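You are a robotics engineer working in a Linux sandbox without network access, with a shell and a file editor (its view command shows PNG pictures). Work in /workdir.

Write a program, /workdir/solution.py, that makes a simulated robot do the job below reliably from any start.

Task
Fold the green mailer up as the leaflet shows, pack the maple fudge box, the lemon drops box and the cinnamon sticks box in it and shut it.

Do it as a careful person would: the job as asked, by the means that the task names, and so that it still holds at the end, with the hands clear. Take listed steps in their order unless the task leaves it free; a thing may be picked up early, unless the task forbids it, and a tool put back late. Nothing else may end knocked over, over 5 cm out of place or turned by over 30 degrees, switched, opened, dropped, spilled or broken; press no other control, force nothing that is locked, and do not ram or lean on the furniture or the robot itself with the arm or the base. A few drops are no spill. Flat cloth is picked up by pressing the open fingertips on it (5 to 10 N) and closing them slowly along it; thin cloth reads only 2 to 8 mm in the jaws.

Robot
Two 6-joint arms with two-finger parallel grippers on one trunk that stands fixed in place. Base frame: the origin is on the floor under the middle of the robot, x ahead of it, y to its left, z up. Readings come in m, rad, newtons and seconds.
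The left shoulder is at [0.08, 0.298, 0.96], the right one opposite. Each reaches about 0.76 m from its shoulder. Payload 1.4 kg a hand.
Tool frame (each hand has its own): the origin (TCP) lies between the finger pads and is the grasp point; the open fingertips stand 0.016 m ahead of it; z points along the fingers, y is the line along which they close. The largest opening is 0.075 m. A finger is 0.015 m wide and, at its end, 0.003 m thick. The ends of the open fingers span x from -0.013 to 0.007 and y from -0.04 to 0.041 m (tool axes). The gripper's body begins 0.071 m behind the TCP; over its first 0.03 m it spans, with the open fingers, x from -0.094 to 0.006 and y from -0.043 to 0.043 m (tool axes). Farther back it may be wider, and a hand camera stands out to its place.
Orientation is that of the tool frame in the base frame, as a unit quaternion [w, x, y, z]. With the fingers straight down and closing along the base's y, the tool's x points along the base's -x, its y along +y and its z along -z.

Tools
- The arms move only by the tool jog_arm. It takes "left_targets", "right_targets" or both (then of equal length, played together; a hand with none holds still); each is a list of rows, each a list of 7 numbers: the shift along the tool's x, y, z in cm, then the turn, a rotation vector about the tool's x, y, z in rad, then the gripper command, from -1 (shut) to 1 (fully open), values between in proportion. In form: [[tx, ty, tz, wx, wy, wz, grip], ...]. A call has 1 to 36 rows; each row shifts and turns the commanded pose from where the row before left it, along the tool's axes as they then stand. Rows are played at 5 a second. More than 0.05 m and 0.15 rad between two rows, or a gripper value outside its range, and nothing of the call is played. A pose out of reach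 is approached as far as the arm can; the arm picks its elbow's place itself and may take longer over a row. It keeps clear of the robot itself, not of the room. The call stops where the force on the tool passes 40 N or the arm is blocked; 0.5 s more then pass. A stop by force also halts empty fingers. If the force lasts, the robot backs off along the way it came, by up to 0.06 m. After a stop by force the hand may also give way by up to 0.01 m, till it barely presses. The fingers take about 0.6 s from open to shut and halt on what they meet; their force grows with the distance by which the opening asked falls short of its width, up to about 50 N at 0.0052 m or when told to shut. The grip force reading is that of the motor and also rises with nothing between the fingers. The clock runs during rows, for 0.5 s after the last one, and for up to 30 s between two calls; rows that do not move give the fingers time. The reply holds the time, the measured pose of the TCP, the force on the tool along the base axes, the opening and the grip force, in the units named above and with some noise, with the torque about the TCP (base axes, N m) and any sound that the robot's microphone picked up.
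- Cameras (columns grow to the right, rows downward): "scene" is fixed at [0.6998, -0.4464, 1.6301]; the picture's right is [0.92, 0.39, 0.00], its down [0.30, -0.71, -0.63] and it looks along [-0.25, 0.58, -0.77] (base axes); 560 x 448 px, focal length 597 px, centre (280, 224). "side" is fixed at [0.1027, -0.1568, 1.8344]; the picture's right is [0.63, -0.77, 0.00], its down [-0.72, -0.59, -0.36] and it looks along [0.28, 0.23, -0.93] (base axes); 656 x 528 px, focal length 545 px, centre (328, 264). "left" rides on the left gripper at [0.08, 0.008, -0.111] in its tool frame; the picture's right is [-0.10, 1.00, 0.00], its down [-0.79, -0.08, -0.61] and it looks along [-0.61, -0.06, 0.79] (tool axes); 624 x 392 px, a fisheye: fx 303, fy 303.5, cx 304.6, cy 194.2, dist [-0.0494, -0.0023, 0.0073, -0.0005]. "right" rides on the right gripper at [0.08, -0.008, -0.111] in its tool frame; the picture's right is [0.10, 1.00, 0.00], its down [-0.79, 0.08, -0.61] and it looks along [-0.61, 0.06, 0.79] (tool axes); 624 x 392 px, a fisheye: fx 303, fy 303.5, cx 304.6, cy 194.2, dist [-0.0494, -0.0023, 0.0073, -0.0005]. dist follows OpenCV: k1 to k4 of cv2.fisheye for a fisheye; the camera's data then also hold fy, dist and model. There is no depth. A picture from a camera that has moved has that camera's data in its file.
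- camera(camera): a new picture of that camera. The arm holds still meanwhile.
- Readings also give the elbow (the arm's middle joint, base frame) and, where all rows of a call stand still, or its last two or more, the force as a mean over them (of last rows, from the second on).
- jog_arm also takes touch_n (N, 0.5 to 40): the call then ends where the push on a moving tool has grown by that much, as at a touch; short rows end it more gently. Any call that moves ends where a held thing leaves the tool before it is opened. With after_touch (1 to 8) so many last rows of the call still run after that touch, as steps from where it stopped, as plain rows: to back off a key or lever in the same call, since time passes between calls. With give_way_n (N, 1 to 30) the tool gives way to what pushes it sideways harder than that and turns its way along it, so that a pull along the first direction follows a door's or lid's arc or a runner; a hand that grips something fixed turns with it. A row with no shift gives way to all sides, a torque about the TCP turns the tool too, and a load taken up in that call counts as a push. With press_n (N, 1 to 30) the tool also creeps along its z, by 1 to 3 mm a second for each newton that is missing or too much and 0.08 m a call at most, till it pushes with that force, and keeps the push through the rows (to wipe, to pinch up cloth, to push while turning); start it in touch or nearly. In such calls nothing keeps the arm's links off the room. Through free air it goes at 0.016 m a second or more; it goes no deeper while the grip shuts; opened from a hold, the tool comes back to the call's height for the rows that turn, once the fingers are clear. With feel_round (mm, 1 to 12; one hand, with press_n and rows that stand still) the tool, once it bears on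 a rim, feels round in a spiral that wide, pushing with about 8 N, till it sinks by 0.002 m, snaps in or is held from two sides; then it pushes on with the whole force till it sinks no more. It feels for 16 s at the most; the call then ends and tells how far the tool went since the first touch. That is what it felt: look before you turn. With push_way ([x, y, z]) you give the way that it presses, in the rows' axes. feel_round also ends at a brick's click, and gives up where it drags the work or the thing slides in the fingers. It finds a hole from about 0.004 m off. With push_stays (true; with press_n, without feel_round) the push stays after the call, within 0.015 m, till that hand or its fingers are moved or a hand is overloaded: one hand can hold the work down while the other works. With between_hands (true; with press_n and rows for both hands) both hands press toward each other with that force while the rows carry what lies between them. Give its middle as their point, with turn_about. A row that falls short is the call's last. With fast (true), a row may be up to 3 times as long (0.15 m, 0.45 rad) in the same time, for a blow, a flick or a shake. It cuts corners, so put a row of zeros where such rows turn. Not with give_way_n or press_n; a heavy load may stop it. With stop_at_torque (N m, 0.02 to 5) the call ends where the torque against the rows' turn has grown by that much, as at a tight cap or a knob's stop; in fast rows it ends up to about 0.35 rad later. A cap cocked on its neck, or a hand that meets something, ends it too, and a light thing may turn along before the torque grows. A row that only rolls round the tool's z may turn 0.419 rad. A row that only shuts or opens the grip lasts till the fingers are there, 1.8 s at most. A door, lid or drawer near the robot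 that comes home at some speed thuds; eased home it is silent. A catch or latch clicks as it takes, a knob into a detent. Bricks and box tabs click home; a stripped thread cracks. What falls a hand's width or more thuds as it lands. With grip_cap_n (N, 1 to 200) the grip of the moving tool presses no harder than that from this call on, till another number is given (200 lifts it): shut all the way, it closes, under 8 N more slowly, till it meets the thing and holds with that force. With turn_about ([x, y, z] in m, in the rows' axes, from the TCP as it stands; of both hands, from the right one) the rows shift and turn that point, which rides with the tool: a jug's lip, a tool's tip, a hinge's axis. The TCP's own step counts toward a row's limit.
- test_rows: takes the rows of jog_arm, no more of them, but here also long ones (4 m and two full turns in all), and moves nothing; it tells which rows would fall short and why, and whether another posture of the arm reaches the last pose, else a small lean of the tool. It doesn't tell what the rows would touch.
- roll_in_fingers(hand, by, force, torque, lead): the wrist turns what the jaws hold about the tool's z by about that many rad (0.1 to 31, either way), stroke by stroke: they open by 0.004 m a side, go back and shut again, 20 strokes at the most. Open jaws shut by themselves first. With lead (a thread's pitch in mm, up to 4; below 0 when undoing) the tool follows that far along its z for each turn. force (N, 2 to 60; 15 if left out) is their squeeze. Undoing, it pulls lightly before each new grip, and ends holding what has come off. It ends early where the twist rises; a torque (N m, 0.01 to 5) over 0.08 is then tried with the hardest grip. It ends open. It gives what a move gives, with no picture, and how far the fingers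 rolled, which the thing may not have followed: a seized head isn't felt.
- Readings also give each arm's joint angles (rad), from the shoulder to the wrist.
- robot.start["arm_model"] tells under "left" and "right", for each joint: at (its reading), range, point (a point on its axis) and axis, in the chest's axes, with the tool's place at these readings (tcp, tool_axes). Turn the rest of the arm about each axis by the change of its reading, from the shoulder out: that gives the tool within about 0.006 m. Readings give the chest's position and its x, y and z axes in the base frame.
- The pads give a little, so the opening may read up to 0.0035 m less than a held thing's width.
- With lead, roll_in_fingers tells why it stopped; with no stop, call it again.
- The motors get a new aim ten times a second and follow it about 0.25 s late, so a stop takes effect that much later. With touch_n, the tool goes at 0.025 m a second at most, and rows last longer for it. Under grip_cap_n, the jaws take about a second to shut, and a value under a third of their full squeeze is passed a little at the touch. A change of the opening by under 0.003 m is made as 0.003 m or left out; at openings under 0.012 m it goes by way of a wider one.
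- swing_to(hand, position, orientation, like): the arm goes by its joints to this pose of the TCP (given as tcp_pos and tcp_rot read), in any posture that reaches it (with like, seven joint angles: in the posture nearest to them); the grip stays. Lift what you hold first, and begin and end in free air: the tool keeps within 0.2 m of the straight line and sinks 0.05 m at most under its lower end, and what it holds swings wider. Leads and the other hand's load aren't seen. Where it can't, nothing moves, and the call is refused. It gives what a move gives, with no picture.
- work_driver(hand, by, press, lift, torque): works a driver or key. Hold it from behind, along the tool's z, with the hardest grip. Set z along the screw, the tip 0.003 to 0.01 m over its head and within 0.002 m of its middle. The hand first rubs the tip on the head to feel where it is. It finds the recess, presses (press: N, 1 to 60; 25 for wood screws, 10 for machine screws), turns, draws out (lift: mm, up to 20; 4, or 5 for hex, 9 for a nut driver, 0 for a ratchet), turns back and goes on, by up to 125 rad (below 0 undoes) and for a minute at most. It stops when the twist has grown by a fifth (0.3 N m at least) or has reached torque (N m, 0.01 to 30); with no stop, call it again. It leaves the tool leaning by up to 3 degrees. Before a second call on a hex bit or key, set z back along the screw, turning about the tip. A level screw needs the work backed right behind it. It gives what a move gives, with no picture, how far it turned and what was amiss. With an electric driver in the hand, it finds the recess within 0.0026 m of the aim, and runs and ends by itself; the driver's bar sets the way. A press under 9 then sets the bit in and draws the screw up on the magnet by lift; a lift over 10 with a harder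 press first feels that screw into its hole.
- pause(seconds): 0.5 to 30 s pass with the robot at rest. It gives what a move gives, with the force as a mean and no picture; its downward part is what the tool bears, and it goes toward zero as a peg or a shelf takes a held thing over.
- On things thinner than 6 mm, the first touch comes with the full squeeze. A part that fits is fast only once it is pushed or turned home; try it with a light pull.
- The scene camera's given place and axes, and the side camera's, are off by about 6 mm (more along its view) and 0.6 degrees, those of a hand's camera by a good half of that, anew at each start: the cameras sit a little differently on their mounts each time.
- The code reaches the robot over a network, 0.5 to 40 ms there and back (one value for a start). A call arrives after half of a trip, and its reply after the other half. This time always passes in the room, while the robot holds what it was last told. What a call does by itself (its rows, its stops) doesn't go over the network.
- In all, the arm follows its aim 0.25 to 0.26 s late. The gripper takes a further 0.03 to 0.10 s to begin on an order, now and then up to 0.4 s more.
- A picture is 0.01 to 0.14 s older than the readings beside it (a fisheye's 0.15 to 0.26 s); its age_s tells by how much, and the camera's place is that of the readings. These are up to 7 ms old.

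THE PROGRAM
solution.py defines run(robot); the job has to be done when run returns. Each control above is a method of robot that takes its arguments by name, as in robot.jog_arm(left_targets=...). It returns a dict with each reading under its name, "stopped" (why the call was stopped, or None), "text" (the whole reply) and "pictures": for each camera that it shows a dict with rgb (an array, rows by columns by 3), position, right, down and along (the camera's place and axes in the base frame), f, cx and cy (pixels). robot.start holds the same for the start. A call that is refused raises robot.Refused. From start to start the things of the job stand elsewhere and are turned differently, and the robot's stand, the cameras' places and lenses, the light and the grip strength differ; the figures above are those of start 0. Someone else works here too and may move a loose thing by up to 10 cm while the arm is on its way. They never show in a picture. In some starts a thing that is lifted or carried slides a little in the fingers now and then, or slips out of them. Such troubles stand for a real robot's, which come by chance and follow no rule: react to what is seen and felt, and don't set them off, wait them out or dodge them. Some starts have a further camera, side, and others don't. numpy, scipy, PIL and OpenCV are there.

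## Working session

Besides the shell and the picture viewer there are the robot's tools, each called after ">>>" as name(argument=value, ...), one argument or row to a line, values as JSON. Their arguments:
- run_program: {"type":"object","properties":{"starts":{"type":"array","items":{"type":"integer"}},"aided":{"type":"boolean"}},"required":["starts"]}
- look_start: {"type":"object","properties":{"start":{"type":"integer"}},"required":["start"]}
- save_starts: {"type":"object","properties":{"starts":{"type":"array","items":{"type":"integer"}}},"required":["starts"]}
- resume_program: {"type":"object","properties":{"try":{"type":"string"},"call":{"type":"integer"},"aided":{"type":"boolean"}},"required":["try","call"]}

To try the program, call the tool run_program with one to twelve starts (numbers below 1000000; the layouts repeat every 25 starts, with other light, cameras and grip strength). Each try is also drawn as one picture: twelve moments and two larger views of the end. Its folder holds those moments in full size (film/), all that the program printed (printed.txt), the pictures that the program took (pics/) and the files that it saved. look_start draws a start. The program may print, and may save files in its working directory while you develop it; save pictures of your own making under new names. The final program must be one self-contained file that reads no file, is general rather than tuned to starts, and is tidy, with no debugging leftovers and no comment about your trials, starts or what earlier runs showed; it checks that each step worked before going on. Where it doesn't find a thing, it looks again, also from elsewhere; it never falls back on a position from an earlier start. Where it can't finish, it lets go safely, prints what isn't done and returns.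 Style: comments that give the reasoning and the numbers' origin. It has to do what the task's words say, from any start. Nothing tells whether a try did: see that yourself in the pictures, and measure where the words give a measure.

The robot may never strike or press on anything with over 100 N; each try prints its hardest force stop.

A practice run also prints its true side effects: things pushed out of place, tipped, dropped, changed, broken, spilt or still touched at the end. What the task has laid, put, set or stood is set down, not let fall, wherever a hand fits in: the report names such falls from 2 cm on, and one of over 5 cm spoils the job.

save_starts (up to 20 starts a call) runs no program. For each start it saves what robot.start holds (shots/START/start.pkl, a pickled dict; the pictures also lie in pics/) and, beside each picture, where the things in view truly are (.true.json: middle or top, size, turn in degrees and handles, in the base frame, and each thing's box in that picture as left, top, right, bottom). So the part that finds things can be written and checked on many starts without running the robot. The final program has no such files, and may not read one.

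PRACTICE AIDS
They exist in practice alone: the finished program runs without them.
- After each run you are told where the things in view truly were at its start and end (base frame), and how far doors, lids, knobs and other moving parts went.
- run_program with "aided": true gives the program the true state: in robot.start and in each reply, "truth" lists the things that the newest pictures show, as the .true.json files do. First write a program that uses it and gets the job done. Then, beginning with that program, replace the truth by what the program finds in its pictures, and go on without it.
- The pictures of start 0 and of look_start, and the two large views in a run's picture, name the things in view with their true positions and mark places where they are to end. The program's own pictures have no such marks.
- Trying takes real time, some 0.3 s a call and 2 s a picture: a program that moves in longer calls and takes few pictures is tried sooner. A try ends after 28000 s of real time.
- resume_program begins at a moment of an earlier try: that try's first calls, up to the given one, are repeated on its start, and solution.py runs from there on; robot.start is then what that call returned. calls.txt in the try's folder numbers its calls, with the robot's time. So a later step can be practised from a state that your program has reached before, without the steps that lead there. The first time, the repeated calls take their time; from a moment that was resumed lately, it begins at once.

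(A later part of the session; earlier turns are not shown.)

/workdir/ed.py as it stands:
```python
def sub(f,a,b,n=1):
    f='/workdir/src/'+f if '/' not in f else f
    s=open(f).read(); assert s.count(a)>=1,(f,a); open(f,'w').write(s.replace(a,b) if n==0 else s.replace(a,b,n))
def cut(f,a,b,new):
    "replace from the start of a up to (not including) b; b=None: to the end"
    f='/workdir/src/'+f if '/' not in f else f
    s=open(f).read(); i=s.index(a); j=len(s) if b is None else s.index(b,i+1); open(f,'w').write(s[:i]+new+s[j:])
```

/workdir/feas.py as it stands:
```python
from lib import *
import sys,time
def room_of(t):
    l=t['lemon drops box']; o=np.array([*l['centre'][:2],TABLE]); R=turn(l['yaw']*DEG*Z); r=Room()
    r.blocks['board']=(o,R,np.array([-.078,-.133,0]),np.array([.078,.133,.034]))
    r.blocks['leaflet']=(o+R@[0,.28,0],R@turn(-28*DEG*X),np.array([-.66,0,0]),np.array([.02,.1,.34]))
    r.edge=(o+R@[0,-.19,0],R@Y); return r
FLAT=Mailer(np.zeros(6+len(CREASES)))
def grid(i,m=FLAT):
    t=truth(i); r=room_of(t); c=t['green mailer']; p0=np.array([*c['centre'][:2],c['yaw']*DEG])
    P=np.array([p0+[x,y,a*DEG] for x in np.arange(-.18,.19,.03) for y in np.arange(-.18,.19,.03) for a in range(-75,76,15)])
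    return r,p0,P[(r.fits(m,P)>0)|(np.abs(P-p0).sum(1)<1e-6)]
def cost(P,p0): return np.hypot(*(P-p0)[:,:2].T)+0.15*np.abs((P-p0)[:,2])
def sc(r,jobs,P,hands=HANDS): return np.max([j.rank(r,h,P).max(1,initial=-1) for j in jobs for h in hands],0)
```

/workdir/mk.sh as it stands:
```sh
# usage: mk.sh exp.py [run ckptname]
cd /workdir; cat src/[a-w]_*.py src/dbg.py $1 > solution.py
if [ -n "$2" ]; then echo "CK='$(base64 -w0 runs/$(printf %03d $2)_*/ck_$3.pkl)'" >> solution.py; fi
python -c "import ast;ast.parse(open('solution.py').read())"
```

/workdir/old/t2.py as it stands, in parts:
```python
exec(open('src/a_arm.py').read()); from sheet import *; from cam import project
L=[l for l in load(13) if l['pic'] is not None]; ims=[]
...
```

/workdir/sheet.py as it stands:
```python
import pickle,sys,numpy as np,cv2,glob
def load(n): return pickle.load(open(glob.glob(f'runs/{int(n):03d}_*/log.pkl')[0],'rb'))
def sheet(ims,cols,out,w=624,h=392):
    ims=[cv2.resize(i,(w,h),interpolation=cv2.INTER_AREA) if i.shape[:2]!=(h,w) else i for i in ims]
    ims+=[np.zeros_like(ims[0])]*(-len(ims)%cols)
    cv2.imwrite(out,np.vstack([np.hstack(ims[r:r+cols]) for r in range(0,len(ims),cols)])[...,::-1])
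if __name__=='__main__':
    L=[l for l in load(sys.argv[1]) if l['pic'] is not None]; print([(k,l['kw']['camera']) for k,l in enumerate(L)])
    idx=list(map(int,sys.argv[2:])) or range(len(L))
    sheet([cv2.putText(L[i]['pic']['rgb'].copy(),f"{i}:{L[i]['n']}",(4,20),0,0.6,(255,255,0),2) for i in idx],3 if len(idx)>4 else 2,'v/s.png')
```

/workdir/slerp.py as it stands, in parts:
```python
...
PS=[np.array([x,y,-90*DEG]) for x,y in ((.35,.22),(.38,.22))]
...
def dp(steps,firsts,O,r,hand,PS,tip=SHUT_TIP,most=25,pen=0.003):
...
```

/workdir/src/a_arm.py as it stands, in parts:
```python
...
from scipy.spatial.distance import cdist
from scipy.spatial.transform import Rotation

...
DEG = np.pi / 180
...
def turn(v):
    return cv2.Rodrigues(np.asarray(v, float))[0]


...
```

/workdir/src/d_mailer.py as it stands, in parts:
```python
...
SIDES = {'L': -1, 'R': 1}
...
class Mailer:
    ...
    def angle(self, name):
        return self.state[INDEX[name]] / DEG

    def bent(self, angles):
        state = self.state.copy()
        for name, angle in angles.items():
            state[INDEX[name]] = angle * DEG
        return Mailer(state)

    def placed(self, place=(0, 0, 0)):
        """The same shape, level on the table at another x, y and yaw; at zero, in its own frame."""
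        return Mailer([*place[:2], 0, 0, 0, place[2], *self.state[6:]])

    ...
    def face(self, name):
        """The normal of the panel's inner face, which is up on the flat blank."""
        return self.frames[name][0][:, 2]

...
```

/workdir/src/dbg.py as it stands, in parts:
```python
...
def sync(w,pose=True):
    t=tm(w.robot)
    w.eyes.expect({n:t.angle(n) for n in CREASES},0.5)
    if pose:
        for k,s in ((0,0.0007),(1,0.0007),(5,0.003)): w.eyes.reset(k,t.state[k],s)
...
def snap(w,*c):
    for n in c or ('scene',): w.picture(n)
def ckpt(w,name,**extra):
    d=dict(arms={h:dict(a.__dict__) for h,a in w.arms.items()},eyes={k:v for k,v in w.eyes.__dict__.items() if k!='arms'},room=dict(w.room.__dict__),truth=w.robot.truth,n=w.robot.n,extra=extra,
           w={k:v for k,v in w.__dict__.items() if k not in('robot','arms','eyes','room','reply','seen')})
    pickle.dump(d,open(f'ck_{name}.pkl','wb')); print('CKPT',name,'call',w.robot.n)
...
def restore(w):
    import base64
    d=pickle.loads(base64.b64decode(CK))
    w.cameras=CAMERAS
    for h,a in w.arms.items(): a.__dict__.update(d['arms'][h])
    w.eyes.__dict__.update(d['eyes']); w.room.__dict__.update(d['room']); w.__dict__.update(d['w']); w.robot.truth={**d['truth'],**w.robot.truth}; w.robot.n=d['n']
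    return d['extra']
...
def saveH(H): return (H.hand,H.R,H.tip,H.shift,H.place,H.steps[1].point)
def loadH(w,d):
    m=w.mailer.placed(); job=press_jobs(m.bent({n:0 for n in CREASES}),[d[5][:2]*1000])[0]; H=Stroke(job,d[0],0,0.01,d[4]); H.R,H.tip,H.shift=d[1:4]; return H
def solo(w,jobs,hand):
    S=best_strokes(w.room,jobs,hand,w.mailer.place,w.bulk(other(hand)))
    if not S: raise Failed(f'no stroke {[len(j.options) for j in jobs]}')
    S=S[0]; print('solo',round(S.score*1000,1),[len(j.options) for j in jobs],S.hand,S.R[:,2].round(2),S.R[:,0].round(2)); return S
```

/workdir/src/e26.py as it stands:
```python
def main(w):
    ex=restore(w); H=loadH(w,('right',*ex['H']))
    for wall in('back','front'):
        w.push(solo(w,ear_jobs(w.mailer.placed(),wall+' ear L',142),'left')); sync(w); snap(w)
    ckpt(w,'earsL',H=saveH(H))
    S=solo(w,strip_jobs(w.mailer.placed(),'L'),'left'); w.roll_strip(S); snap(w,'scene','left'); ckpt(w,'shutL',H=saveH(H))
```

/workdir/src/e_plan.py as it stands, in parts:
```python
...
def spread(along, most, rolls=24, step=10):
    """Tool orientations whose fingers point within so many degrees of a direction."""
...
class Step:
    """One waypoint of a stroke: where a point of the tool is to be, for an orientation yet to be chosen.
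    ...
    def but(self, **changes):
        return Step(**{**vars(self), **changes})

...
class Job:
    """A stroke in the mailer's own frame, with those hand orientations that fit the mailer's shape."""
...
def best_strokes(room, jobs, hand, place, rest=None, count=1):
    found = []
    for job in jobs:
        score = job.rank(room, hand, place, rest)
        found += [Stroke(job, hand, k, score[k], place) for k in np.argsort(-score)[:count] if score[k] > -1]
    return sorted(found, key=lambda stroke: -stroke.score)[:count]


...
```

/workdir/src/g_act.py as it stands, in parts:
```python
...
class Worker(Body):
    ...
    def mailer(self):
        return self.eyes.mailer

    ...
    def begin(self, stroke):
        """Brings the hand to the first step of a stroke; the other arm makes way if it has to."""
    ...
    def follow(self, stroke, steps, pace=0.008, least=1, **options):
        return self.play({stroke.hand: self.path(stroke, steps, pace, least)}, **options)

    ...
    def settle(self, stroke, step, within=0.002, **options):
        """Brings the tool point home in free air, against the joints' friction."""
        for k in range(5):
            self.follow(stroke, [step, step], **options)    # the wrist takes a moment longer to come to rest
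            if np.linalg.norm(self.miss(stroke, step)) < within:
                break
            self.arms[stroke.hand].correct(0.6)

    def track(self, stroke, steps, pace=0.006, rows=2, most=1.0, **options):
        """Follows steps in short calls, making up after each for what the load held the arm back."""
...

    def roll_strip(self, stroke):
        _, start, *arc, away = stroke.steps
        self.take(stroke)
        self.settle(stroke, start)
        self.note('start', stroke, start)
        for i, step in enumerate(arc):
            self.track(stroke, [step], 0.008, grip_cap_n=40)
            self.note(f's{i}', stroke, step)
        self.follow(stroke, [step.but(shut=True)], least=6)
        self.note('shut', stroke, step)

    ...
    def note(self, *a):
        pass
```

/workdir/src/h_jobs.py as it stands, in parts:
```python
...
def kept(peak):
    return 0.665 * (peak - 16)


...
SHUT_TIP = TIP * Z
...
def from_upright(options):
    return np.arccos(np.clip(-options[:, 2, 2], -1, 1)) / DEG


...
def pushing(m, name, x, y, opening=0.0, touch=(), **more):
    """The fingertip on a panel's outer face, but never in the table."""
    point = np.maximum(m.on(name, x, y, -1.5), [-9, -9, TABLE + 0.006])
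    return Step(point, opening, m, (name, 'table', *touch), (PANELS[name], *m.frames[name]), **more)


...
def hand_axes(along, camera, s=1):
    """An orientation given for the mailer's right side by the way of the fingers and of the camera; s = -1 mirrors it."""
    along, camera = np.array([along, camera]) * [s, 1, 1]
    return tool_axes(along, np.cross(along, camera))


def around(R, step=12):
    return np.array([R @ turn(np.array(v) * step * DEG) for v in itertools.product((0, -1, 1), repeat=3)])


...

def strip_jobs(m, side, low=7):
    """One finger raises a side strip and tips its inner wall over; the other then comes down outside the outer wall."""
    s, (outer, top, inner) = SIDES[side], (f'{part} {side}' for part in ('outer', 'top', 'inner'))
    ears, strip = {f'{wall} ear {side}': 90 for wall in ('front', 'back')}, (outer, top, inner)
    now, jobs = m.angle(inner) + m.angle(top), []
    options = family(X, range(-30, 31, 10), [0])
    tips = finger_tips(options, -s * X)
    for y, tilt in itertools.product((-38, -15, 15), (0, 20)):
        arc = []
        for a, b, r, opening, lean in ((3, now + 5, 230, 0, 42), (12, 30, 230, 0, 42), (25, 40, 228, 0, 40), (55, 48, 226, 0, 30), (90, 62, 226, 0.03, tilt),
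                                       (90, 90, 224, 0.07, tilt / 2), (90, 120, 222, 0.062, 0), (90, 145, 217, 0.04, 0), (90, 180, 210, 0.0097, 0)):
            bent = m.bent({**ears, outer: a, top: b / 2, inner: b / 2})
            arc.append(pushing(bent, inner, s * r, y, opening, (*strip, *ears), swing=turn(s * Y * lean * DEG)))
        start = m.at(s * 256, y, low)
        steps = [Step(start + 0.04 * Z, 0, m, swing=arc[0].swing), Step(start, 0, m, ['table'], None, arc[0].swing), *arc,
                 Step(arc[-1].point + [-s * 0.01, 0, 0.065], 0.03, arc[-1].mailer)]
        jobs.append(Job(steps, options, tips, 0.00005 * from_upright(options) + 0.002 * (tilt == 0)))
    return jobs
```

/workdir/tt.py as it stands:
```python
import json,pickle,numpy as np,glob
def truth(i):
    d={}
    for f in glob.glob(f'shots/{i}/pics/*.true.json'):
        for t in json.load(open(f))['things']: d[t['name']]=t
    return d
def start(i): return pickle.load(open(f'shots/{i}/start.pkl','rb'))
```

```bash
cd /workdir && python - <<'E'
from lib import *
t=truth(8)
for k,v in t.items():
    if 'left' in k or 'right' not in k: print(k,{a:b for a,b in v.items() if a not in('name','box')})
E
```

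```text
green mailer {'centre': [0.401, 0.186, 0.751], 'size': [0.186, 0.113, 0.003], 'yaw': -44.0, 'tilt': 0, 'foot_top_z': [0.75, 0.753]}
maple fudge box {'centre': [0.581, -0.098, 0.774], 'size': [0.115, 0.052, 0.016], 'yaw': -45.0, 'tilt': 0, 'foot_top_z': [0.766, 0.782]}
green mailer inside {'top': [0.404, 0.189, 0.753], 'size': [0.142, 0.086], 'yaw': -44.0}
lemon drops box {'centre': [0.643, -0.035, 0.774], 'size': [0.1, 0.054, 0.016], 'yaw': -45.0, 'tilt': 0, 'foot_top_z': [0.766, 0.782]}
cinnamon sticks box {'centre': [0.706, 0.027, 0.774], 'size': [0.108, 0.045, 0.016], 'yaw': -45.0, 'tilt': 0, 'foot_top_z': [0.766, 0.782]}
green mailer left outer wall {'centre': [0.308, 0.275, 0.751], 'moves': 'turns', 'axis': [0.69, 0.72, 0.0], 'pivot': [0.333, 0.25, 0.751], 'now': -0.0, 'shut_open': [90.0, 0.0]}
green mailer left front ear {'centre': [0.255, 0.2, 0.751], 'handles': [[0.244, 0.216, 0.751]], 'moves': 'turns', 'axis': [0.69, 0.72, 0.0], 'pivot': [0.272, 0.181, 0.751], 'now': -0.0, 'shut_open': [90.0, 0.0]}
green mailer left wall top {'centre': [0.279, 0.302, 0.751], 'moves': 'turns', 'axis': [0.69, 0.72, 0.0], 'pivot': [0.282, 0.299, 0.751], 'now': 0.0, 'shut_open': [90.0, 0.0]}
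green mailer left inner wall {'centre': [0.252, 0.328, 0.751], 'handles': [[0.232, 0.347, 0.751]], 'moves': 'turns', 'axis': [0.69, 0.72, 0.0], 'pivot': [0.277, 0.304, 0.751], 'now': 0.0, 'shut_open': [90.0, 0.0]}
green mailer left back ear {'centre': [0.38, 0.331, 0.751], 'handles': [[0.363, 0.342, 0.751]], 'moves': 'turns', 'axis': [0.69, 0.72, 0.0], 'pivot': [0.4, 0.315, 0.751], 'now': 0.0, 'shut_open': [90.0, 0.0]}
green mailer front wall {'centre': [0.338, 0.12, 0.751], 'moves': 'turns', 'axis': [-0.72, 0.69, 0.0], 'pivot': [0.362, 0.145, 0.751], 'now': 0.0, 'shut_open': [90.0, 0.0]}
green mailer back wall {'centre': [0.465, 0.253, 0.751], 'moves': 'turns', 'axis': [0.72, -0.69, 0.0], 'pivot': [0.44, 0.227, 0.751], 'now': -0.0, 'shut_open': [90.0, 0.0]}
green mailer left lid wing {'centre': [0.448, 0.393, 0.751], 'handles': [[0.435, 0.42, 0.751]], 'moves': 'turns', 'axis': [0.69, 0.72, 0.0], 'pivot': [0.466, 0.374, 0.751], 'now': 0.0, 'shut_open': [90.0, 0.0]}
green mailer lid {'centre': [0.527, 0.318, 0.751], 'moves': 'turns', 'axis': [0.72, -0.69, 0.0], 'pivot': [0.489, 0.279, 0.751], 'now': -0.0, 'shut_open': [90.0, 0.0]}
```

```bash
cd /workdir && cat > t1.py <<'E'
from slerp import *
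r=room_of(truth(8)); PS=[np.array([x,y,a*DEG]) for x,y,a in ((.345,.216,-93),(.36,.225,-88))]
base={'front':92,'back':91,'lid':-33,'inner L':10,'inner R':8,**{f'{w} ear {s}':-42 for w in('front','back') for s in 'LR'}}
m0=FLAT.bent(base); O=spread(-Z,55,24,10); print(len(O))
for name,hand,sy in (('back ear L','left',1),('back ear R','right',1),('front ear L','left',-1),('front ear R','right',-1)):
  m=m0 if sy>0 else m0.bent({'back ear '+name[-1]:88})
  for op,x in ((0,133),(0.05,133)):
   for side in (1,-1) if op else (0,):
    s=SIDES[name[-1]]; t=time.time()
    if sy>0 and (op==0 or side!=s): continue
    if sy<0 and side==-1: continue
    at=lambda a:pushing(m.bent({name:a}),name,s*x,sy*np.interp(a,[-50,-10,60,110],[85,67,67,88]),op,('floor','outer '+name[-1]))
    start=at(-62).but(mailer=m,touch=('floor','outer '+name[-1],'table'))
    steps=[start.but(back=0.04),start]+[at(a) for a in(-38,-10,25,60,90,120,150)]
    print(name,hand,op,side)
    dp(steps,[0,0,0,.02,.02,.025,.04,.04,.038],O,r,hand,PS,tip=SHUT_TIP+side*Y,most=30)
E
python t1.py
```

```text
2112
back ear L left 0.05 -1
  per step [11, 8, 11, 11, 11, 11, 11, 11, 11]
  cost 12.1
    11 z [0.49 -0.1 -0.87] x [0.69 -0.57 0.45]
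    8 z [0.49 -0.1 -0.87] x [0.69 -0.57 0.45]
    11 z [0.49 -0.1 -0.87] x [0.8 -0.34 0.49]
    9 z [0.32 -0.12 -0.94] x [0.94 -0.09 0.33]
    11 z [0.34 0.05 -0.94] x [0.94 -0.12 0.33]
    11 z [0.34 0.05 -0.94] x [0.94 -0.12 0.33]
    11 z [0.27 0.21 -0.94] x [0.91 -0.38 0.17]
    11 z [0.33 0.38 -0.87] x [0.8 -0.6 0.04]
    11 z [0.26 0.59 -0.77] x [0.67 -0.68 -0.3]
back ear R right 0.05 1
  per step [11, 10, 11, 7, 11, 11, 11, 11, 11]
  cost 15.6
    11 z [-0.63 -0.13 -0.77] x [-0.69 -0.36 0.63]
    9 z [-0.63 -0.13 -0.77] x [-0.69 -0.36 0.63]
    11 z [-0.49 -0.08 -0.87] x [-0.79 -0.38 0.48]
    7 z [-0.44 -0.24 -0.87] x [-0.8 -0.34 0.5]
    11 z [-0.33 -0.38 -0.87] x [-0.84 -0.31 0.45]
    8 z [-0.44 -0.24 -0.87] x [-0.8 -0.34 0.5]
    11 z [-0.32 0.12 -0.94] x [-0.75 -0.64 0.17]
    11 z [-0.31 0.39 -0.87] x [-0.78 -0.62 0]
    11 z [-0.25 0.59 -0.77] x [-0.64 -0.7 -0.33]
front ear L left 0 0
  per step [11, 11, 11, 11, 11, 11, 11, 11, 11]
  cost 6.2
    11 z [0.11 -0.14 -0.98] x [0.98 0.16 0.09]
    11 z [0.11 -0.14 -0.98] x [0.98 0.16 0.09]
    11 z [0.27 0.21 -0.94] x [0.95 0.12 0.3]
    11 z [0.33 0.38 -0.87] x [0.92 0.07 0.38]
    11 z [0.33 0.38 -0.87] x [0.92 0.07 0.38]
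    11 z [0.33 0.38 -0.87] x [0.92 0.07 0.38]
    11 z [0.44 0.24 -0.87] x [0.88 0.09 0.47]
    9 z [0.49 0.08 -0.87] x [0.86 0.13 0.5]
    11 z [0.63 -0.14 -0.77] x [0.77 0.2 0.6]
front ear L left 0.05 1
  per step [11, 11, 11, 11, 11, 11, 11, 10, 11]
  cost 23.3
    11 z [0.44 0.24 -0.87] x [0.88 0.09 0.47]
    11 z [0.44 0.24 -0.87] x [0.88 0.09 0.47]
    11 z [0.33 0.38 -0.87] x [0.94 -0.17 0.29]
    11 z [0.41 0.5 -0.77] x [0.88 -0.42 0.2]
    11 z [0.53 0.37 -0.77] x [0.61 -0.79 0.04]
    11 z [0.69 0.33 -0.64] x [0.25 -0.94 -0.23]
    10 z [0.6 0.48 -0.64] x [0.47 -0.86 -0.2]
    8 z [0.6 0.48 -0.64] x [0.47 -0.86 -0.2]
    6 z [0.61 0.21 -0.77] x [-0.02 -0.96 -0.28]
front ear R right 0 0
  per step [11, 11, 11, 11, 11, 11, 11, 9, 9]
  cost 24.2
    11 z [-0.34 -0.05 -0.94] x [0.93 0.14 -0.34]
    9 z [-0.34 -0.05 -0.94] x [0.93 0.14 -0.34]
    11 z [-0.34 -0.05 -0.94] x [0.93 0.14 -0.34]
    11 z [-0.64 0.05 -0.77] x [0.76 0.17 -0.63]
    10 z [-0.75 0.17 -0.64] x [0.66 0.22 -0.71]
    9 z [-0.75 0.17 -0.64] x [0.66 0.22 -0.71]
    5 z [-0.77 0 -0.64] x [0.64 -0.11 -0.76]
    8 z [-0.75 0.17 -0.64] x [0.49 -0.52 -0.7]
    9 z [-0.63 -0.13 -0.77] x [0.74 -0.4 -0.54]
front ear R right 0.05 1
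  per step [11, 11, 11, 11, 11, 11, 11, 8, 4]
  cost 50.8
    11 z [-0.21 0.27 -0.94] x [0.9 -0.32 -0.3]
    10 z [-0.21 0.27 -0.94] x [0.9 -0.32 -0.3]
    11 z [-0.21 0.27 -0.94] x [0.9 -0.32 -0.3]
    11 z [-0.31 0.39 -0.87] x [0.93 -0.04 -0.35]
    11 z [-0.4 0.5 -0.77] x [0.92 0.24 -0.32]
    9 z [-0.6 0.48 -0.64] x [0.79 0.51 -0.36]
    7 z [-0.69 0.33 -0.64] x [0.53 0.83 -0.14]
    3 z [-0.52 0.37 -0.77] x [0.41 0.9 0.16]
    2 z [-0.75 0.17 -0.64] x [0.15 0.99 0.09]
```

```bash
cd /workdir && python - <<'E'
from ed import *
cut('h_jobs.py','def around(','def strip_jobs','''LEANS = np.array([turn(np.array(v) * 9 * DEG) for v in itertools.product((0, -1, 1), repeat=3)])


def push_job(m, name, peak, keys, spare=16, opening=0.0, touch=()):
    """A fingertip pushes a panel over from its outer face and lets it come back.

    Keys give, for some angles of the panel, the spot on it and the hand's orientation."""
    now, rest = m.angle(name), kept(peak)
    angles, xs, ys, axes = zip(*keys)
    orientation = Slerp(angles, Rotation.from_matrix(axes))

    def at(a):
        return pushing(m.bent({name: a}), name, np.interp(a, angles, xs), np.interp(a, angles, ys), opening, touch,
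                       swing=orientation(np.clip(a, angles[0], angles[-1])).as_matrix())
    start, end = at(now - spare).but(mailer=m, touch=touch), at(rest - spare).but(mailer=m.bent({name: rest}), touch=touch)
    arc = [at(a) for a in np.linspace(now, peak, 2 + int((peak - now) / 20))]
    steps = [start.but(back=0.045), start, *arc, at((peak + rest) / 2), at(rest), end, end.but(back=0.045)]
    tip = SHUT_TIP - np.sign(axes[0][:, 1] @ m.face(name)) * Y
    return Job(steps, LEANS, tip, 0.008 * Rotation.from_matrix(LEANS).magnitude(), tip_first=arc[-1:])


def front_jobs(m, peak):
    return [push_job(m, 'front', peak, [(a, s * 68, -112, hand_axes([-0.12, 0.1, -0.98], X, s)) for a in (0, 180)]) for s in SIDES.values()]


def ear_jobs(m, name, peak):
    """At first an ear is pushed low down: a higher push tips its wall in, and the ear then jams on the flat strip."""
    s, touch = SIDES[name[-1]], ('floor', 'table', 'outer ' + name[-1])
    if name.startswith('front'):
        keys = [(-50, 85, [-0.3, 0, -0.95]), (-10, 67, [-0.45, 0.3, -0.84]), (60, 67, [-0.55, 0.3, -0.78]), (110, 88, [-0.62, 0.1, -0.78]),
                (150, 88, [-0.65, -0.13, -0.75])]
        return [push_job(m, name, peak, [(a, s * 133, -y, hand_axes(along, s * X, s)) for a, y, along in keys], 20, 0.0, touch)]
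    # the wing hangs over a back ear: one finger of the open hand reaches in under it
    keys = [(-50, 85, [-0.54, -0.11, -0.83], [-0.72, -0.42, 0.53]), (-10, 67, [-0.38, -0.15, -0.91], [-0.88, -0.22, 0.4]),
            (60, 67, [-0.38, -0.1, -0.92], [-0.88, -0.22, 0.4]), (110, 88, [-0.32, 0.3, -0.9], [-0.8, -0.58, 0.1]),
            (150, 88, [-0.26, 0.59, -0.77], [-0.65, -0.69, -0.31])]
    return [push_job(m, name, peak, [(a, s * 133, y, hand_axes(along, camera, s)) for a, y, along, camera in keys], 20, 0.05, touch)]


''')
sub('a_arm.py','import Rotation','import Rotation, Slerp')
E
cat > t1.py <<'E'
from slerp import *
r=room_of(truth(8)); PS=[np.array([x,y,a*DEG]) for x,y,a in ((.345,.216,-93),(.36,.225,-88))]
base={'front':92,'back':91,'lid':-31,'inner L':10,'inner R':8,**{f'{w} ear {s}':-38 for w in('front','back') for s in 'LR'}}
m0=FLAT.bent(base)
for name,hand in (('back ear L','left'),('back ear R','right'),('front ear L','left'),('front ear R','right')):
    m=m0 if name[0]=='b' else m0.bent({'back ear '+name[-1]:88})
    J=ear_jobs(m,name,152); print(name,[len(j.options) for j in J],[[round(s.score*1000,1) for s in best_strokes(r,[j],hand,P)] for j in J for P in PS])
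J=front_jobs(FLAT.bent({'front':70,'back':91,'lid':-31}),156);print([[round(s.score*1000,1) for s in best_strokes(r,[j],'left',P)] for j in J for P in PS])
E
python t1.py; sed -i 's/,142)/,152)/' src/e26.py; sh mk.sh src/e26.py 41 walls
```

```text
back ear L [5] [[np.float64(7.3)], [np.float64(3.5)]]
back ear R [5] [[np.float64(-1.1)], [np.float64(-0.6)]]
front ear L [7] [[np.float64(4.7)], [np.float64(4.7)]]
front ear R [26] [[np.float64(4.0)], [np.float64(5.1)]]
[[np.float64(11.3)], [np.float64(11.3)], [np.float64(2.8)], [np.float64(7.3)]]
```

>>> resume_program(
  try="041_start8",
  call=252,
  aided=true,
)

```text
start 8: the program ran to its end; ended at 506 s after 113 calls; force stops 0; side effects: gift mailer left back ear is still touched; gift mailer right inner is still touched; picture: runs/043_start8/film.png
truly, at the start (base frame, m): green mailer middle [0.401, 0.186, 0.751], turned -44.0 degrees; maple fudge box middle [0.581, -0.098, 0.774], turned -45.0 degrees; green mailer inside top [0.404, 0.189, 0.753], turned -44.0 degrees; lemon drops box middle [0.643, -0.035, 0.774], turned -45.0 degrees; cinnamon sticks box middle [0.706, 0.027, 0.774], turned -45.0 degrees; green mailer left outer wall middle [0.308, 0.275, 0.751], turned to -0.0 degrees (shut 90.0, open 0.0); green mailer left front ear middle [0.255, 0.2, 0.751], turned to -0.0 degrees (shut 90.0, open 0.0); green mailer left wall top middle [0.279, 0.302, 0.751], turned to 0.0 degrees (shut 90.0, open 0.0); green mailer left inner wall middle [0.252, 0.328, 0.751], turned to 0.0 degrees (shut 90.0, open 0.0); green mailer left back ear middle [0.38, 0.331, 0.751], turned to 0.0 degrees (shut 90.0, open 0.0); green mailer front wall middle [0.338, 0.12, 0.751], turned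 to 0.0 degrees (shut 90.0, open 0.0); green mailer back wall middle [0.465, 0.253, 0.751], turned to -0.0 degrees (shut 90.0, open 0.0); green mailer right front ear middle [0.422, 0.041, 0.751], turned to -0.0 degrees (shut 90.0, open 0.0); green mailer left lid wing middle [0.448, 0.393, 0.751], turned to 0.0 degrees (shut 90.0, open 0.0); green mailer right outer wall middle [0.495, 0.097, 0.751], turned to -0.0 degrees (shut 90.0, open 0.0); green mailer lid middle [0.527, 0.318, 0.751], turned to -0.0 degrees (shut 90.0, open 0.0)
truly, at the end (base frame, m): green mailer middle [0.349, 0.215, 0.752], turned -94.0 degrees; maple fudge box middle [0.581, -0.098, 0.774], turned -45.0 degrees; green mailer inside top [0.353, 0.214, 0.754], turned -94.0 degrees; lemon drops box middle [0.643, -0.035, 0.774], turned -45.0 degrees; cinnamon sticks box middle [0.706, 0.027, 0.774], turned -45.0 degrees; green mailer right inner wall middle [0.333, 0.009, 0.751], turned to 5.2 degrees (shut 90.0, open 0.0); green mailer left back ear middle [0.396, 0.291, 0.79], turned to 114.9 degrees (shut 90.0, open 0.0); green mailer right wall top middle [0.336, 0.047, 0.752], turned to -4.6 degrees (shut 90.0, open 0.0); green mailer left front ear middle [0.319, 0.309, 0.789], turned to 86.9 degrees (shut 90.0, open 0.0); green mailer right outer wall middle [0.339, 0.086, 0.752], turned to -0.9 degrees (shut 90.0, open 0.0); green mailer left outer wall middle [0.358, 0.343, 0.752], turned to 0.6 degrees (shut 90.0, open 0.0); green mailer back wall middle [0.412, 0.21, 0.787], turned to 78.1 degrees (shut 90.0, open 0.0); green mailer front wall middle [0.287, 0.219, 0.787], turned to 81.4 degrees (shut 90.0, open 0.0); green mailer right back ear middle [0.419, 0.099, 0.783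], turned to -38.4 degrees (shut 90.0, open 0.0); green mailer left wall top middle [0.361, 0.382, 0.752], turned to -0.6 degrees (shut 90.0, open 0.0); green mailer left lid wing middle [0.466, 0.315, 0.86], turned to -0.2 degrees (shut 90.0, open 0.0)
truly, parts that move: green mailer left outer wall turns from 90 (shut) to 0 (open) degrees: -0 at the start, -0.5 to 0.8 on the way, 0.6 at the end; green mailer left front ear turns from 90 (shut) to 0 (open) degrees: -0 at the start, -37.1 to 150.2 on the way, 86.9 at the end; green mailer left wall top turns from 90 (shut) to 0 (open) degrees: 0 at the start, -0.9 to 0 on the way, -0.6 at the end; green mailer left inner wall turns from 90 (shut) to 0 (open) degrees: 0 at the start, 0 to 12.9 on the way, 12.9 at the end; green mailer left back ear turns from 90 (shut) to 0 (open) degrees: 0 at the start, -39.2 to 146.9 on the way, 114.9 at the end; green mailer front wall turns from 90 (shut) to 0 (open) degrees: 0 at the start, 0 to 94.4 on the way, 81.4 at the end; green mailer back wall turns from 90 (shut) to 0 (open) degrees: -0 at the start, -0 to 90 on the way, 78.1 at the end; green mailer right front ear turns from 90 (shut) to 0 (open) degrees: -0 at the start, -37.1 to -0 on the way, -37 at the end
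0 1] [1 0 0]
260 arc0: off [0 0 -1] w 50.2 F [-4 8 -3] Ft [15 -32 5] front~94 back=90 lid~-31 feL~-37 beL=-39 innerL=13 feR=-37 beR=-39 wingR~-5 topR=-5 innerR=5 
262 arc1: off [2 2 -1] w 50.5 F [-3 7 -3] Ft [8 -20 4] beL=-23 
263 arc2: off [0 2 2] w 50.5 F [-3 6 -2] Ft [8 -20 4] beL=-7 
264 arc3: off [-2 2 -1] w 50.5 F [-2 7 -2] Ft [9 -21 5] beL=12 
265 arc4: off [-3 3 -2] w 50.5 F [-1 6 -2] Ft [7 -18 5] beL=31 
266 arc5: off [-5 4 -2] w 50.2 F [-4 6 -4] Ft [7 -18 5] beL=46 
267 arc6: off [-2 -5 -1] w 50.2 F [-3 4 -2] Ft [7 -17 5] beL=74 
269 arc7: off [-2 1 -2] w 50.2 F [-4 4 -2] Ft [5 -14 6] back~84 beL=93 
271 arc8: off [1 -1 -1] w 50.2 F [-3 3 -2] Ft [2 -11 6] back=82 beL=113 
273 arc9: off [4 -2 1] w 50.2 F [-3 3 -3] Ft [0 -10 8] back=79 beL=132 
275 arc10: off [2 4 3] w 50.2 F [-3 -2 7] Ft [-1 -7 6] back=76 beL=146 outerR=-2 
291 peak7: off [0 4 3] w 49.7 F [-2 1 7] Ft [0 -13 8] beL=144 moved [0 2 -1] 
294 away: off [0 1 -1] w 50.2 F [0 1 -3] Ft [9 -19 3] beL=86 
solo 4.6 [4] left [-0.16 0 0.99] [0.99 0 0.16]
304 arc0: off [0 -1 0] F [3 -4 1] Ft [1 -10 7]  
306 arc1: off [-1 -1 -1] F [1 0 1] Ft [2 -9 7] feL=-22 
308 arc2: off [4 -2 0] F [3 -2 3] Ft [-2 -7 8] feL=-5 
309 arc3: off [0 2 0] F [2 -4 1] Ft [-2 -7 8] feL=18 
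310 arc4: off [-1 -2 0] F [2 -5 2] Ft [0 -7 8] feL=34 
311 arc5: off [-1 1 -1] F [1 -4 3] Ft [1 -8 8] front=92 feL=56 
312 arc6: off [-6 9 3] F [2 -3 3] Ft [3 -9 7] feL=72 
314 arc7: off [-1 2 1] F [1 -3 1] Ft [2 -9 6] feL=96 
315 arc8: off [-2 3 1] F [1 -4 1] Ft [3 -10 5] front=88 feL=112 
316 arc9: off [0 0 2] F [0 -4 2] Ft [2 -9 4] front=86 feL=133 
317 arc10: off [2 -1 1] F [0 -4 2] Ft [2 -10 5] front=83 feL=150 
325 peak3: off [1 0 0] F [-1 3 -1] Ft [5 -14 5] front=81 feL=148 
328 away: off [-4 3 -1] F [2 0 -3] Ft [1 -11 5] feL=87 
CKPT earsL call 329
solo 6.5 [6, 6, 6, 6, 5, 5] left [0 0.5 -0.87] [0 -0.87 -0.5]
337 start: off [2 -5 -1] F [-2 3 -3] Ft [6 -8 6]  
339 s0: off [0 -1 0] F [-6 2 -2] Ft [4 -7 5]  
342 s1: off [2 -2 2] F [-6 2 -2] Ft [4 -7 4]  
345 s2: off [-1 -1 -2] F [-5 2 -2] Ft [5 -7 4]  
350 s3: off [-2 1 -2] F [-5 3 0] Ft [4 -9 2]  
355 s4: off [-2 0 -1] w 30.0 F [-3 4 0] Ft [3 -12 5] lid=-32 
357 s5: off [-1 -2 0] w 69.9 F [-1 0 3] Ft [2 -12 6]  
359 s6: off [-1 2 1] w 62.1 F [-2 1 2] Ft [1 -13 6]  
361 s7: off [0 1 2] w 40.2 F [1 0 3] Ft [0 -9 6]  
362 s8: off [-4 3 0] w 10.3 F [-2 -1 2] Ft [0 -9 7] beL=120 
363 shut: off [-7 3 1] w 3.5 F [-3 2 2] Ft [0 -9 7] back=78 beL=115 moved [-1 3 -1] 
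CKPT shutL call 365
```

```bash
cd /workdir
cat > t1.py <<'E'
from slerp import *
r=room_of(truth(8)); PS=[np.array([x,y,a*DEG]) for x,y,a in ((.345,.216,-93),(.36,.225,-88))]
base={'front':82,'back':78,'lid':-33,'inner L':10,'inner R':8,**{f'{w} ear {s}':a for w in('front','back') for s,a in (('L',87),('R',-38))}}
m=FLAT.bent(base); O=spread(-Z,60,24,10)
for name,x,y in (('wing L',-125,178),('wing L',-105,150),('back',-70,105)):
  for op,side in ((0,0),(0.06,1),(0.06,-1)):
    at=lambda b,l:pushing(m.bent({'back':b,'lid':l}),name,x,y,op)
    start=(at(70,-38) if name!='back' else at(62,-33)).but(mailer=m,touch=())
    steps=[start.but(back=0.04),start,at(78,-33),at(91,-28),at(91,-15)]
    print(name,x,y,op,side)
    dp(steps,[0]*5,O,r,'left',PS,tip=SHUT_TIP+side*Y,most=12)
E
python t1.py
```

```text
wing L -125 178 0 0
  per step [11, 11, 11, 11, 11]
  cost 0.0
    11 z [0.27 0.21 -0.94] x [0.62 -0.78 0]
    11 z [0.27 0.21 -0.94] x [0.62 -0.78 0]
    11 z [0.27 0.21 -0.94] x [0.62 -0.78 0]
    11 z [0.27 0.21 -0.94] x [0.62 -0.78 0]
    11 z [0.27 0.21 -0.94] x [0.62 -0.78 0]
wing L -125 178 0.06 1
  per step [11, 11, 11, 11, 11]
  cost 0.0
    11 z [0.44 0.24 -0.87] x [0.76 -0.62 0.21]
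    11 z [0.44 0.24 -0.87] x [0.76 -0.62 0.21]
    11 z [0.44 0.24 -0.87] x [0.76 -0.62 0.21]
    11 z [0.44 0.24 -0.87] x [0.76 -0.62 0.21]
    11 z [0.44 0.24 -0.87] x [0.76 -0.62 0.21]
wing L -125 178 0.06 -1
  per step [11, 11, 11, 11, 11]
  cost 0.0
    11 z [0.06 0.16 -0.98] x [0.41 -0.91 -0.12]
    11 z [0.06 0.16 -0.98] x [0.41 -0.91 -0.12]
    11 z [0.06 0.16 -0.98] x [0.41 -0.91 -0.12]
    11 z [0.06 0.16 -0.98] x [0.41 -0.91 -0.12]
    11 z [0.06 0.16 -0.98] x [0.41 -0.91 -0.12]
wing L -105 150 0 0
  per step [11, 11, 11, 11, 11]
  cost 3.1
    11 z [0.7 0.51 -0.5] x [0.71 -0.52 0.47]
    11 z [0.7 0.51 -0.5] x [0.71 -0.52 0.47]
    8 z [0.7 0.51 -0.5] x [0.71 -0.52 0.47]
    10 z [0.79 0.35 -0.5] x [0.61 -0.51 0.61]
    11 z [0.79 0.35 -0.5] x [0.61 -0.51 0.61]
wing L -105 150 0.06 1
  per step [11, 11, 11, 11, 11]
  cost 3.1
    11 z [0.7 0.51 -0.5] x [0.71 -0.52 0.47]
    11 z [0.7 0.51 -0.5] x [0.71 -0.52 0.47]
    8 z [0.7 0.51 -0.5] x [0.71 -0.52 0.47]
    10 z [0.79 0.35 -0.5] x [0.61 -0.51 0.61]
    11 z [0.79 0.35 -0.5] x [0.61 -0.51 0.61]
wing L -105 150 0.06 -1
  per step [11, 11, 11, 11, 11]
  cost 12.1
    11 z [0.59 0.64 -0.5] x [0.77 -0.63 0.09]
    8 z [0.59 0.64 -0.5] x [0.77 -0.63 0.09]
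    8 z [0.7 0.51 -0.5] x [0.68 -0.68 0.27]
    8 z [0.79 0.35 -0.5] x [0.58 -0.69 0.43]
    8 z [0.85 0.19 -0.5] x [0.48 -0.66 0.57]
back -70 105 0 0
  per step [2, 2, 0, 0, 1]
  cost 157.1
    1 z [0.01 0.5 -0.87] x [-0.99 0.1 0.04]
    2 z [-0.05 0.34 -0.94] x [-0.99 0.1 0.09]
    0 z [-0.05 0.34 -0.94] x [-0.99 0.1 0.09]
    -1 z [0.01 0.5 -0.87] x [-0.99 0.1 0.04]
    -2 z [0.09 0.64 -0.77] x [-0.99 0.12 -0.02]
back -70 105 0.06 1
  per step [8, 1, 0, 0, 1]
  cost 147.8
    2 z [0 0.77 -0.64] x [-0.99 0.07 0.09]
    -1 z [-0.08 0.64 -0.77] x [-0.99 0.06 0.15]
    0 z [-0.08 0.64 -0.77] x [-0.99 0.06 0.15]
    0 z [-0.08 0.64 -0.77] x [-0.99 0.06 0.15]
    0 z [-0.17 0.75 -0.64] x [-0.97 0 0.25]
back -70 105 0.06 -1
  per step [8, -1, 1, 1, 3]
  cost 130.9
    8 z [0.87 0.01 -0.5] x [0.29 0.8 0.52]
    -2 z [0.85 0.19 -0.5] x [0.22 0.72 0.65]
    1 z [0.85 0.19 -0.5] x [0.22 0.72 0.65]
    1 z [0.85 0.19 -0.5] x [0.22 0.72 0.65]
    -1 z [0.85 0.19 -0.5] x [0.22 0.72 0.65]
```

```bash
cd /workdir && python - <<'E'
from ed import *
sub('h_jobs.py','def strip_jobs(','''def nudge_jobs(m, wall):
    """Brings a wall back against the stop that its ears make, from wherever friction has left it."""
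    if wall == 'front':
        name, spot, axes = wall, (-60, -112), hand_axes([0.05, 0.1, -1], X)
        states = [{wall: a} for a in (m.angle(wall) - 14, 88, 99)]
    else:
        name, spot, axes = 'wing L', (-130, 185), hand_axes([0.3, 0.1, -0.95], [0.6, -0.8, 0.1])
        states = [{wall: a, 'lid': m.angle('lid') + b} for a, b in ((m.angle(wall) - 8, -5), (88, 4), (91, 22))]
    start, *arc = (pushing(m.bent(state), name, *spot, swing=axes) for state in states)
    start = start.but(mailer=m, touch=())
    return [Job([start.but(back=0.04), start, *arc, start, start.but(back=0.04)], LEANS, SHUT_TIP, 0.008 * Rotation.from_matrix(LEANS).magnitude())]


def strip_jobs(''')
cut('h_jobs.py','        arc = []\n        for a, b, r, opening, lean in','        jobs.append(Job(steps, options, tips, 0.00005 * from_upright(options) + 0.002','''        arc = []
        for a, b, r, opening, lean in ((14, 36, 226, 0, 42), (28, 42, 226, 0, 40), (55, 48, 226, 0, 30), (90, 62, 226, 0.03, tilt),
                                       (90, 90, 224, 0.07, tilt / 2), (90, 120, 222, 0.062, 0), (90, 145, 217, 0.04, 0), (90, 180, 210, 0.0097, 0)):
            bent = m.bent({**ears, outer: a, top: b / 2, inner: b / 2})
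            arc.append(pushing(bent, inner, s * r, y, opening, (*strip, *ears), swing=turn(s * Y * lean * DEG)))
        # the fingertip slides along the table until the finger's side has lifted the inner wall's edge
        wedge = [Step(m.at(s * x, y, z), 0, m.bent({inner: b, top: 0}), ('table', inner), None, arc[0].swing)
                 for x, z, b in ((256, 5, now), (232, 4, max(now, 25)), (218, 12, 45), (208, 30, 65))]
        steps = [Step(wedge[0].point + 0.04 * Z, 0, m, swing=arc[0].swing), *wedge, *arc,
                 Step(arc[-1].point + [-s * 0.01, 0, 0.065], 0.03, arc[-1].mailer)]
''')
sub('g_act.py','    def roll_strip(','''    def nudge(self, stroke):
        _, start, *arc, end, away = stroke.steps
        self.begin(stroke)
        self.settle(stroke, start, 0.003)
        self.track(stroke, arc, 0.008, 3)
        self.note('nudged', stroke, arc[-1])
        self.follow(stroke, [end, away], 0.012)
        self.note('away', stroke, away)

    def roll_strip(''')
E
cat > src/e27.py <<'E'
def main(w):
    ex=restore(w); H=loadH(w,ex['H'])
    for wall in('back','front'):
        w.nudge(solo(w,nudge_jobs(w.mailer.placed(),wall),'left')); sync(w)
    ckpt(w,'nudged',H=saveH(H))
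    S=solo(w,strip_jobs(w.mailer.placed(),'L'),'left'); print(S.steps[1].point); w.roll_strip(S); snap(w,'scene','left'); ckpt(w,'shutL',H=saveH(H))
    st=S.steps[-2]; w.follow(S,[st.but(opening=0.03)],least=4); w.follow(S,[st.but(opening=0.03,point=st.point+0.01*X),S.steps[-1]]); w.note('off',S,S.steps[-1]); snap(w,'scene','left')
E
sh mk.sh src/e27.py 43 earsL
cat > t1.py <<'E'
from slerp import *
r=room_of(truth(8)); PS=[np.array([x,y,a*DEG]) for x,y,a in ((.345,.216,-93),(.36,.225,-88))]
base={'front':82,'back':78,'lid':-33,'inner L':10,'inner R':8,**{f'{w} ear {s}':a for w in('front','back') for s,a in (('L',87),('R',-38))}}
m=FLAT.bent(base)
for J in (nudge_jobs(m,'front'),nudge_jobs(m,'back'),strip_jobs(m.bent({'front':90,'back':90}),'L')):
    print([len(j.options) for j in J],[[round(s.score*1000,1) for s in best_strokes(r,[j],'left',P)] for j in J for P in PS])
print([(s.point*1000).round()-[0,0,750] for s in J[2].steps])
E
python t1.py
```

```text
[27] [[np.float64(10.4)], [np.float64(10.4)]]
[27] [[np.float64(11.3)], [np.float64(11.1)]]
[2, 2, 3, 3, 3, 3] [[], [np.float64(1.7)], [], [np.float64(3.7)], [np.float64(2.9)], [np.float64(7.5)], [np.float64(4.9)], [np.float64(9.5)], [np.float64(2.0)], [np.float64(2.0)], [np.float64(4.0)], [np.float64(4.0)]]
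[array([-256, -15, 45]), array([-256, -15, 5]), array([-232, -15, 4]), array([-218, -15, 12]), array([-208, -15, 30]), array([-204, -15, 63]), array([-181, -15, 91]), array([-124, -15, 120]), array([-42, -15, 105]), array([-36, -15, 79]), array([-43, -15, 52]), array([-59, -15, 38]), array([-85, -15, 34]), array([-75, -15, 98])]
```

>>> resume_program(
  try="043_start8",
  call=329,
  aided=true,
)

```text
start 8: the program ran to its end; ended at 547 s after 62 calls; force stops 0; side effects: gift mailer right inner is still touched; gift mailer left inner is still touched; picture: runs/044_start8/film.png
truly, at the start (base frame, m): green mailer middle [0.401, 0.186, 0.751], turned -44.0 degrees; maple fudge box middle [0.581, -0.098, 0.774], turned -45.0 degrees; green mailer inside top [0.404, 0.189, 0.753], turned -44.0 degrees; lemon drops box middle [0.643, -0.035, 0.774], turned -45.0 degrees; cinnamon sticks box middle [0.706, 0.027, 0.774], turned -45.0 degrees; green mailer left outer wall middle [0.308, 0.275, 0.751], turned to -0.0 degrees (shut 90.0, open 0.0); green mailer left front ear middle [0.255, 0.2, 0.751], turned to -0.0 degrees (shut 90.0, open 0.0); green mailer left wall top middle [0.279, 0.302, 0.751], turned to 0.0 degrees (shut 90.0, open 0.0); green mailer left inner wall middle [0.252, 0.328, 0.751], turned to 0.0 degrees (shut 90.0, open 0.0); green mailer left back ear middle [0.38, 0.331, 0.751], turned to 0.0 degrees (shut 90.0, open 0.0); green mailer front wall middle [0.338, 0.12, 0.751], turned to 0.0 degrees (shut 90.0, open 0.0); green mailer back wall middle [0.465, 0.253, 0.751], turned to -0.0 degrees (shut 90.0, open 0.0); green mailer right front ear middle [0.422, 0.041, 0.751], turned to -0.0 degrees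 (shut 90.0, open 0.0); green mailer left lid wing middle [0.448, 0.393, 0.751], turned to 0.0 degrees (shut 90.0, open 0.0); green mailer right outer wall middle [0.495, 0.097, 0.751], turned to -0.0 degrees (shut 90.0, open 0.0); green mailer lid middle [0.527, 0.318, 0.751], turned to -0.0 degrees (shut 90.0, open 0.0)
truly, at the end (base frame, m): green mailer middle [0.348, 0.179, 0.781], turned -96.0 degrees; maple fudge box middle [0.581, -0.098, 0.774], turned -45.0 degrees; green mailer inside top [0.352, 0.179, 0.783], turned -96.0 degrees; lemon drops box middle [0.643, -0.035, 0.774], turned -45.0 degrees; cinnamon sticks box middle [0.706, 0.027, 0.774], turned -45.0 degrees; green mailer right inner wall middle [0.33, 0.006, 0.751], turned to 45.0 degrees (shut 90.0, open 0.0); green mailer right wall top middle [0.334, 0.043, 0.754], turned to 5.4 degrees (shut 90.0, open 0.0); green mailer left inner wall middle [0.359, 0.289, 0.817], turned to 18.7 degrees (shut 90.0, open 0.0); green mailer right outer wall middle [0.337, 0.068, 0.783], turned to -69.0 degrees (shut 90.0, open 0.0); green mailer left front ear middle [0.325, 0.28, 0.785], turned to 86.0 degrees (shut 90.0, open 0.0); green mailer left wall top middle [0.362, 0.321, 0.796], turned to 93.1 degrees (shut 90.0, open 0.0); green mailer left outer wall middle [0.36, 0.295, 0.773], turned to 55.1 degrees (shut 90.0, open 0.0); green mailer left back ear middle [0.391, 0.271, 0.787], turned to 90.2 degrees (shut 90.0, open 0.0); green mailer front wall middle [0.291, 0.196, 0.814], turned to 87.7 degrees (shut 90.0, open 0.0); green mailer right back ear middle [0.413, 0.078, 0.847], turned to -39.5 degrees (shut 90.0, open 0.0); green mailer back wall middle [0.408, 0.184, 0.815], turned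 to 85.9 degrees (shut 90.0, open 0.0)
truly, parts that move: green mailer left outer wall turns from 90 (shut) to 0 (open) degrees: -0 at the start, -0.5 to 90.4 on the way, 55.1 at the end; green mailer left front ear turns from 90 (shut) to 0 (open) degrees: -0 at the start, -37.1 to 150.2 on the way, 86 at the end; green mailer left wall top turns from 90 (shut) to 0 (open) degrees: 0 at the start, -0.9 to 119.7 on the way, 93.1 at the end; green mailer left inner wall turns from 90 (shut) to 0 (open) degrees: 0 at the start, 0 to 43.7 on the way, 18.7 at the end; green mailer left back ear turns from 90 (shut) to 0 (open) degrees: 0 at the start, -39.2 to 146.9 on the way, 90.2 at the end; green mailer front wall turns from 90 (shut) to 0 (open) degrees: 0 at the start, 0 to 94.4 on the way, 87.7 at the end; green mailer back wall turns from 90 (shut) to 0 (open) degrees: -0 at the start, -0 to 91.1 on the way, 85.9 at the end; green mailer right front ear turns from 90 (shut) to 0 (open) degrees: -0 at the start, -37.1 to -0 on the way, -36.9 at the end
solo 10.7 [27] left [0 -0.16 0.99] [1 0 0]
339 nudged: off [-2 6 1] F [-3 8 -1] Ft [8 -17 -1] front~81 back~92 lid=-22 feL~87 beL=86 wingL=7 innerL~13 feR=-37 beR=-39 wingR=-5 topR=-4 innerR=5 
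340 away: off [0 -1 4] F [2 -2 -2] Ft [14 -30 -6] lid=-31 wingL=1 
solo 10.4 [27] left [-0.16 0 0.99] [0.99 0 0.16]
346 nudged: off [1 -5 0] F [0 -6 0] Ft [-1 -9 6] front=92 
347 away: off [-2 7 1] F [-2 -1 -3] Ft [-2 -10 4]  
CKPT nudged call 347
solo 4.0 [2, 2, 3, 3, 3, 3] left [0 0.5 -0.87] [0 -0.87 -0.5]
[-0.256 0.015 0.755]
355 start: off [-1 2 0] F [-1 3 0] Ft [9 -8 5]  
357 s0: off [-19 0 0] rot [1 4 0] F [-7 2 0] Ft [12 -7 2]  
359 s1: off [-16 5 -6] rot [2 4 0] F [-12 0 -2] Ft [14 -6 3] innerL=15 moved [0 2 -1] 
361 s2: off [23 -5 3] rot [-3 -5 -1] F [-4 3 -2] Ft [7 -7 3] back~90 outerL=6 topL=12 innerL=44 
364 s3: off [5 -3 -1] F [1 1 -3] Ft [4 -6 5] outerL=5 topL=4 innerL=25 topR=-2 innerR=9 TILT8 
367 s4: off [-1 -1 -1] F [-6 3 -1] Ft [6 -7 4] outerL=10 topL=9 innerL=36 outerR=2 TILT8 
372 s5: off [1 0 0] F [-5 2 2] Ft [2 -6 3] outerL=53 topL=3 innerL=21 outerR=6 TILT11 moved [2 -1 0] 
377 s6: off [-3 12 5] rot [3 2 0] w 30.0 F [-3 4 0] Ft [4 -9 1] feL=90 beL=90 outerL=90 topL=19 innerL=38 outerR=3 topR=-4 innerR=4 TILT2 moved [3 13 -5] 
379 s7: off [7 4 6] w 69.9 F [-3 -1 9] Ft [1 -12 -2] lid~-32 beL=88 outerL=72 topL=82 innerL=27 outerR=-3 moved [3 13 -5] 
381 s8: off [-20 11 5] rot [2 5 2] w 62.4 F [-5 -1 12] Ft [2 -9 -3] feL=88 beL=86 outerL=50 topL=94 innerL=20 innerR=6 moved [3 13 -5] 
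  lag left 82 [-0.03 0.04 0.07 0.09 -0.25 0.05]
383 s9: off [-27 13 9] rot [2 6 3] w 41.6 F [-9 -2 18] Ft [8 -6 -5] beL=83 outerL=28 topL=109 innerL=14 outerR=-5 innerR=8 TILT2 moved [4 14 -5] 
  lag left 81 [-0.03 0.04 0.06 0.11 -0.19 0.07]
384 s10: off [-7 17 10] rot [3 3 1] w 26.5 F [-8 0 17] Ft [7 -6 -5] topL=119 innerL=4 outerR=-78 topR=11 innerR=47 TILT20 moved [45 13 -7] 
  lag left 88 [-0.02 0.04 0.06 0.15 -0.2 0.08]
385 shut: off [-7 16 9] rot [3 3 1] w 25.9 F [-7 -3 19] Ft [7 -6 -5] lid~-34 TILT21 moved [46 13 -7] 
CKPT shutL call 387
389 off: off [34 -31 -18] rot [-7 -8 -2] w 29.7 F [-3 1 -3] Ft [8 -4 -5] front=88 back=86 feL=86 beL=90 outerL=55 topL=93 innerL=19 outerR=-69 topR=6 TILT19 moved [36 4 -3]
```

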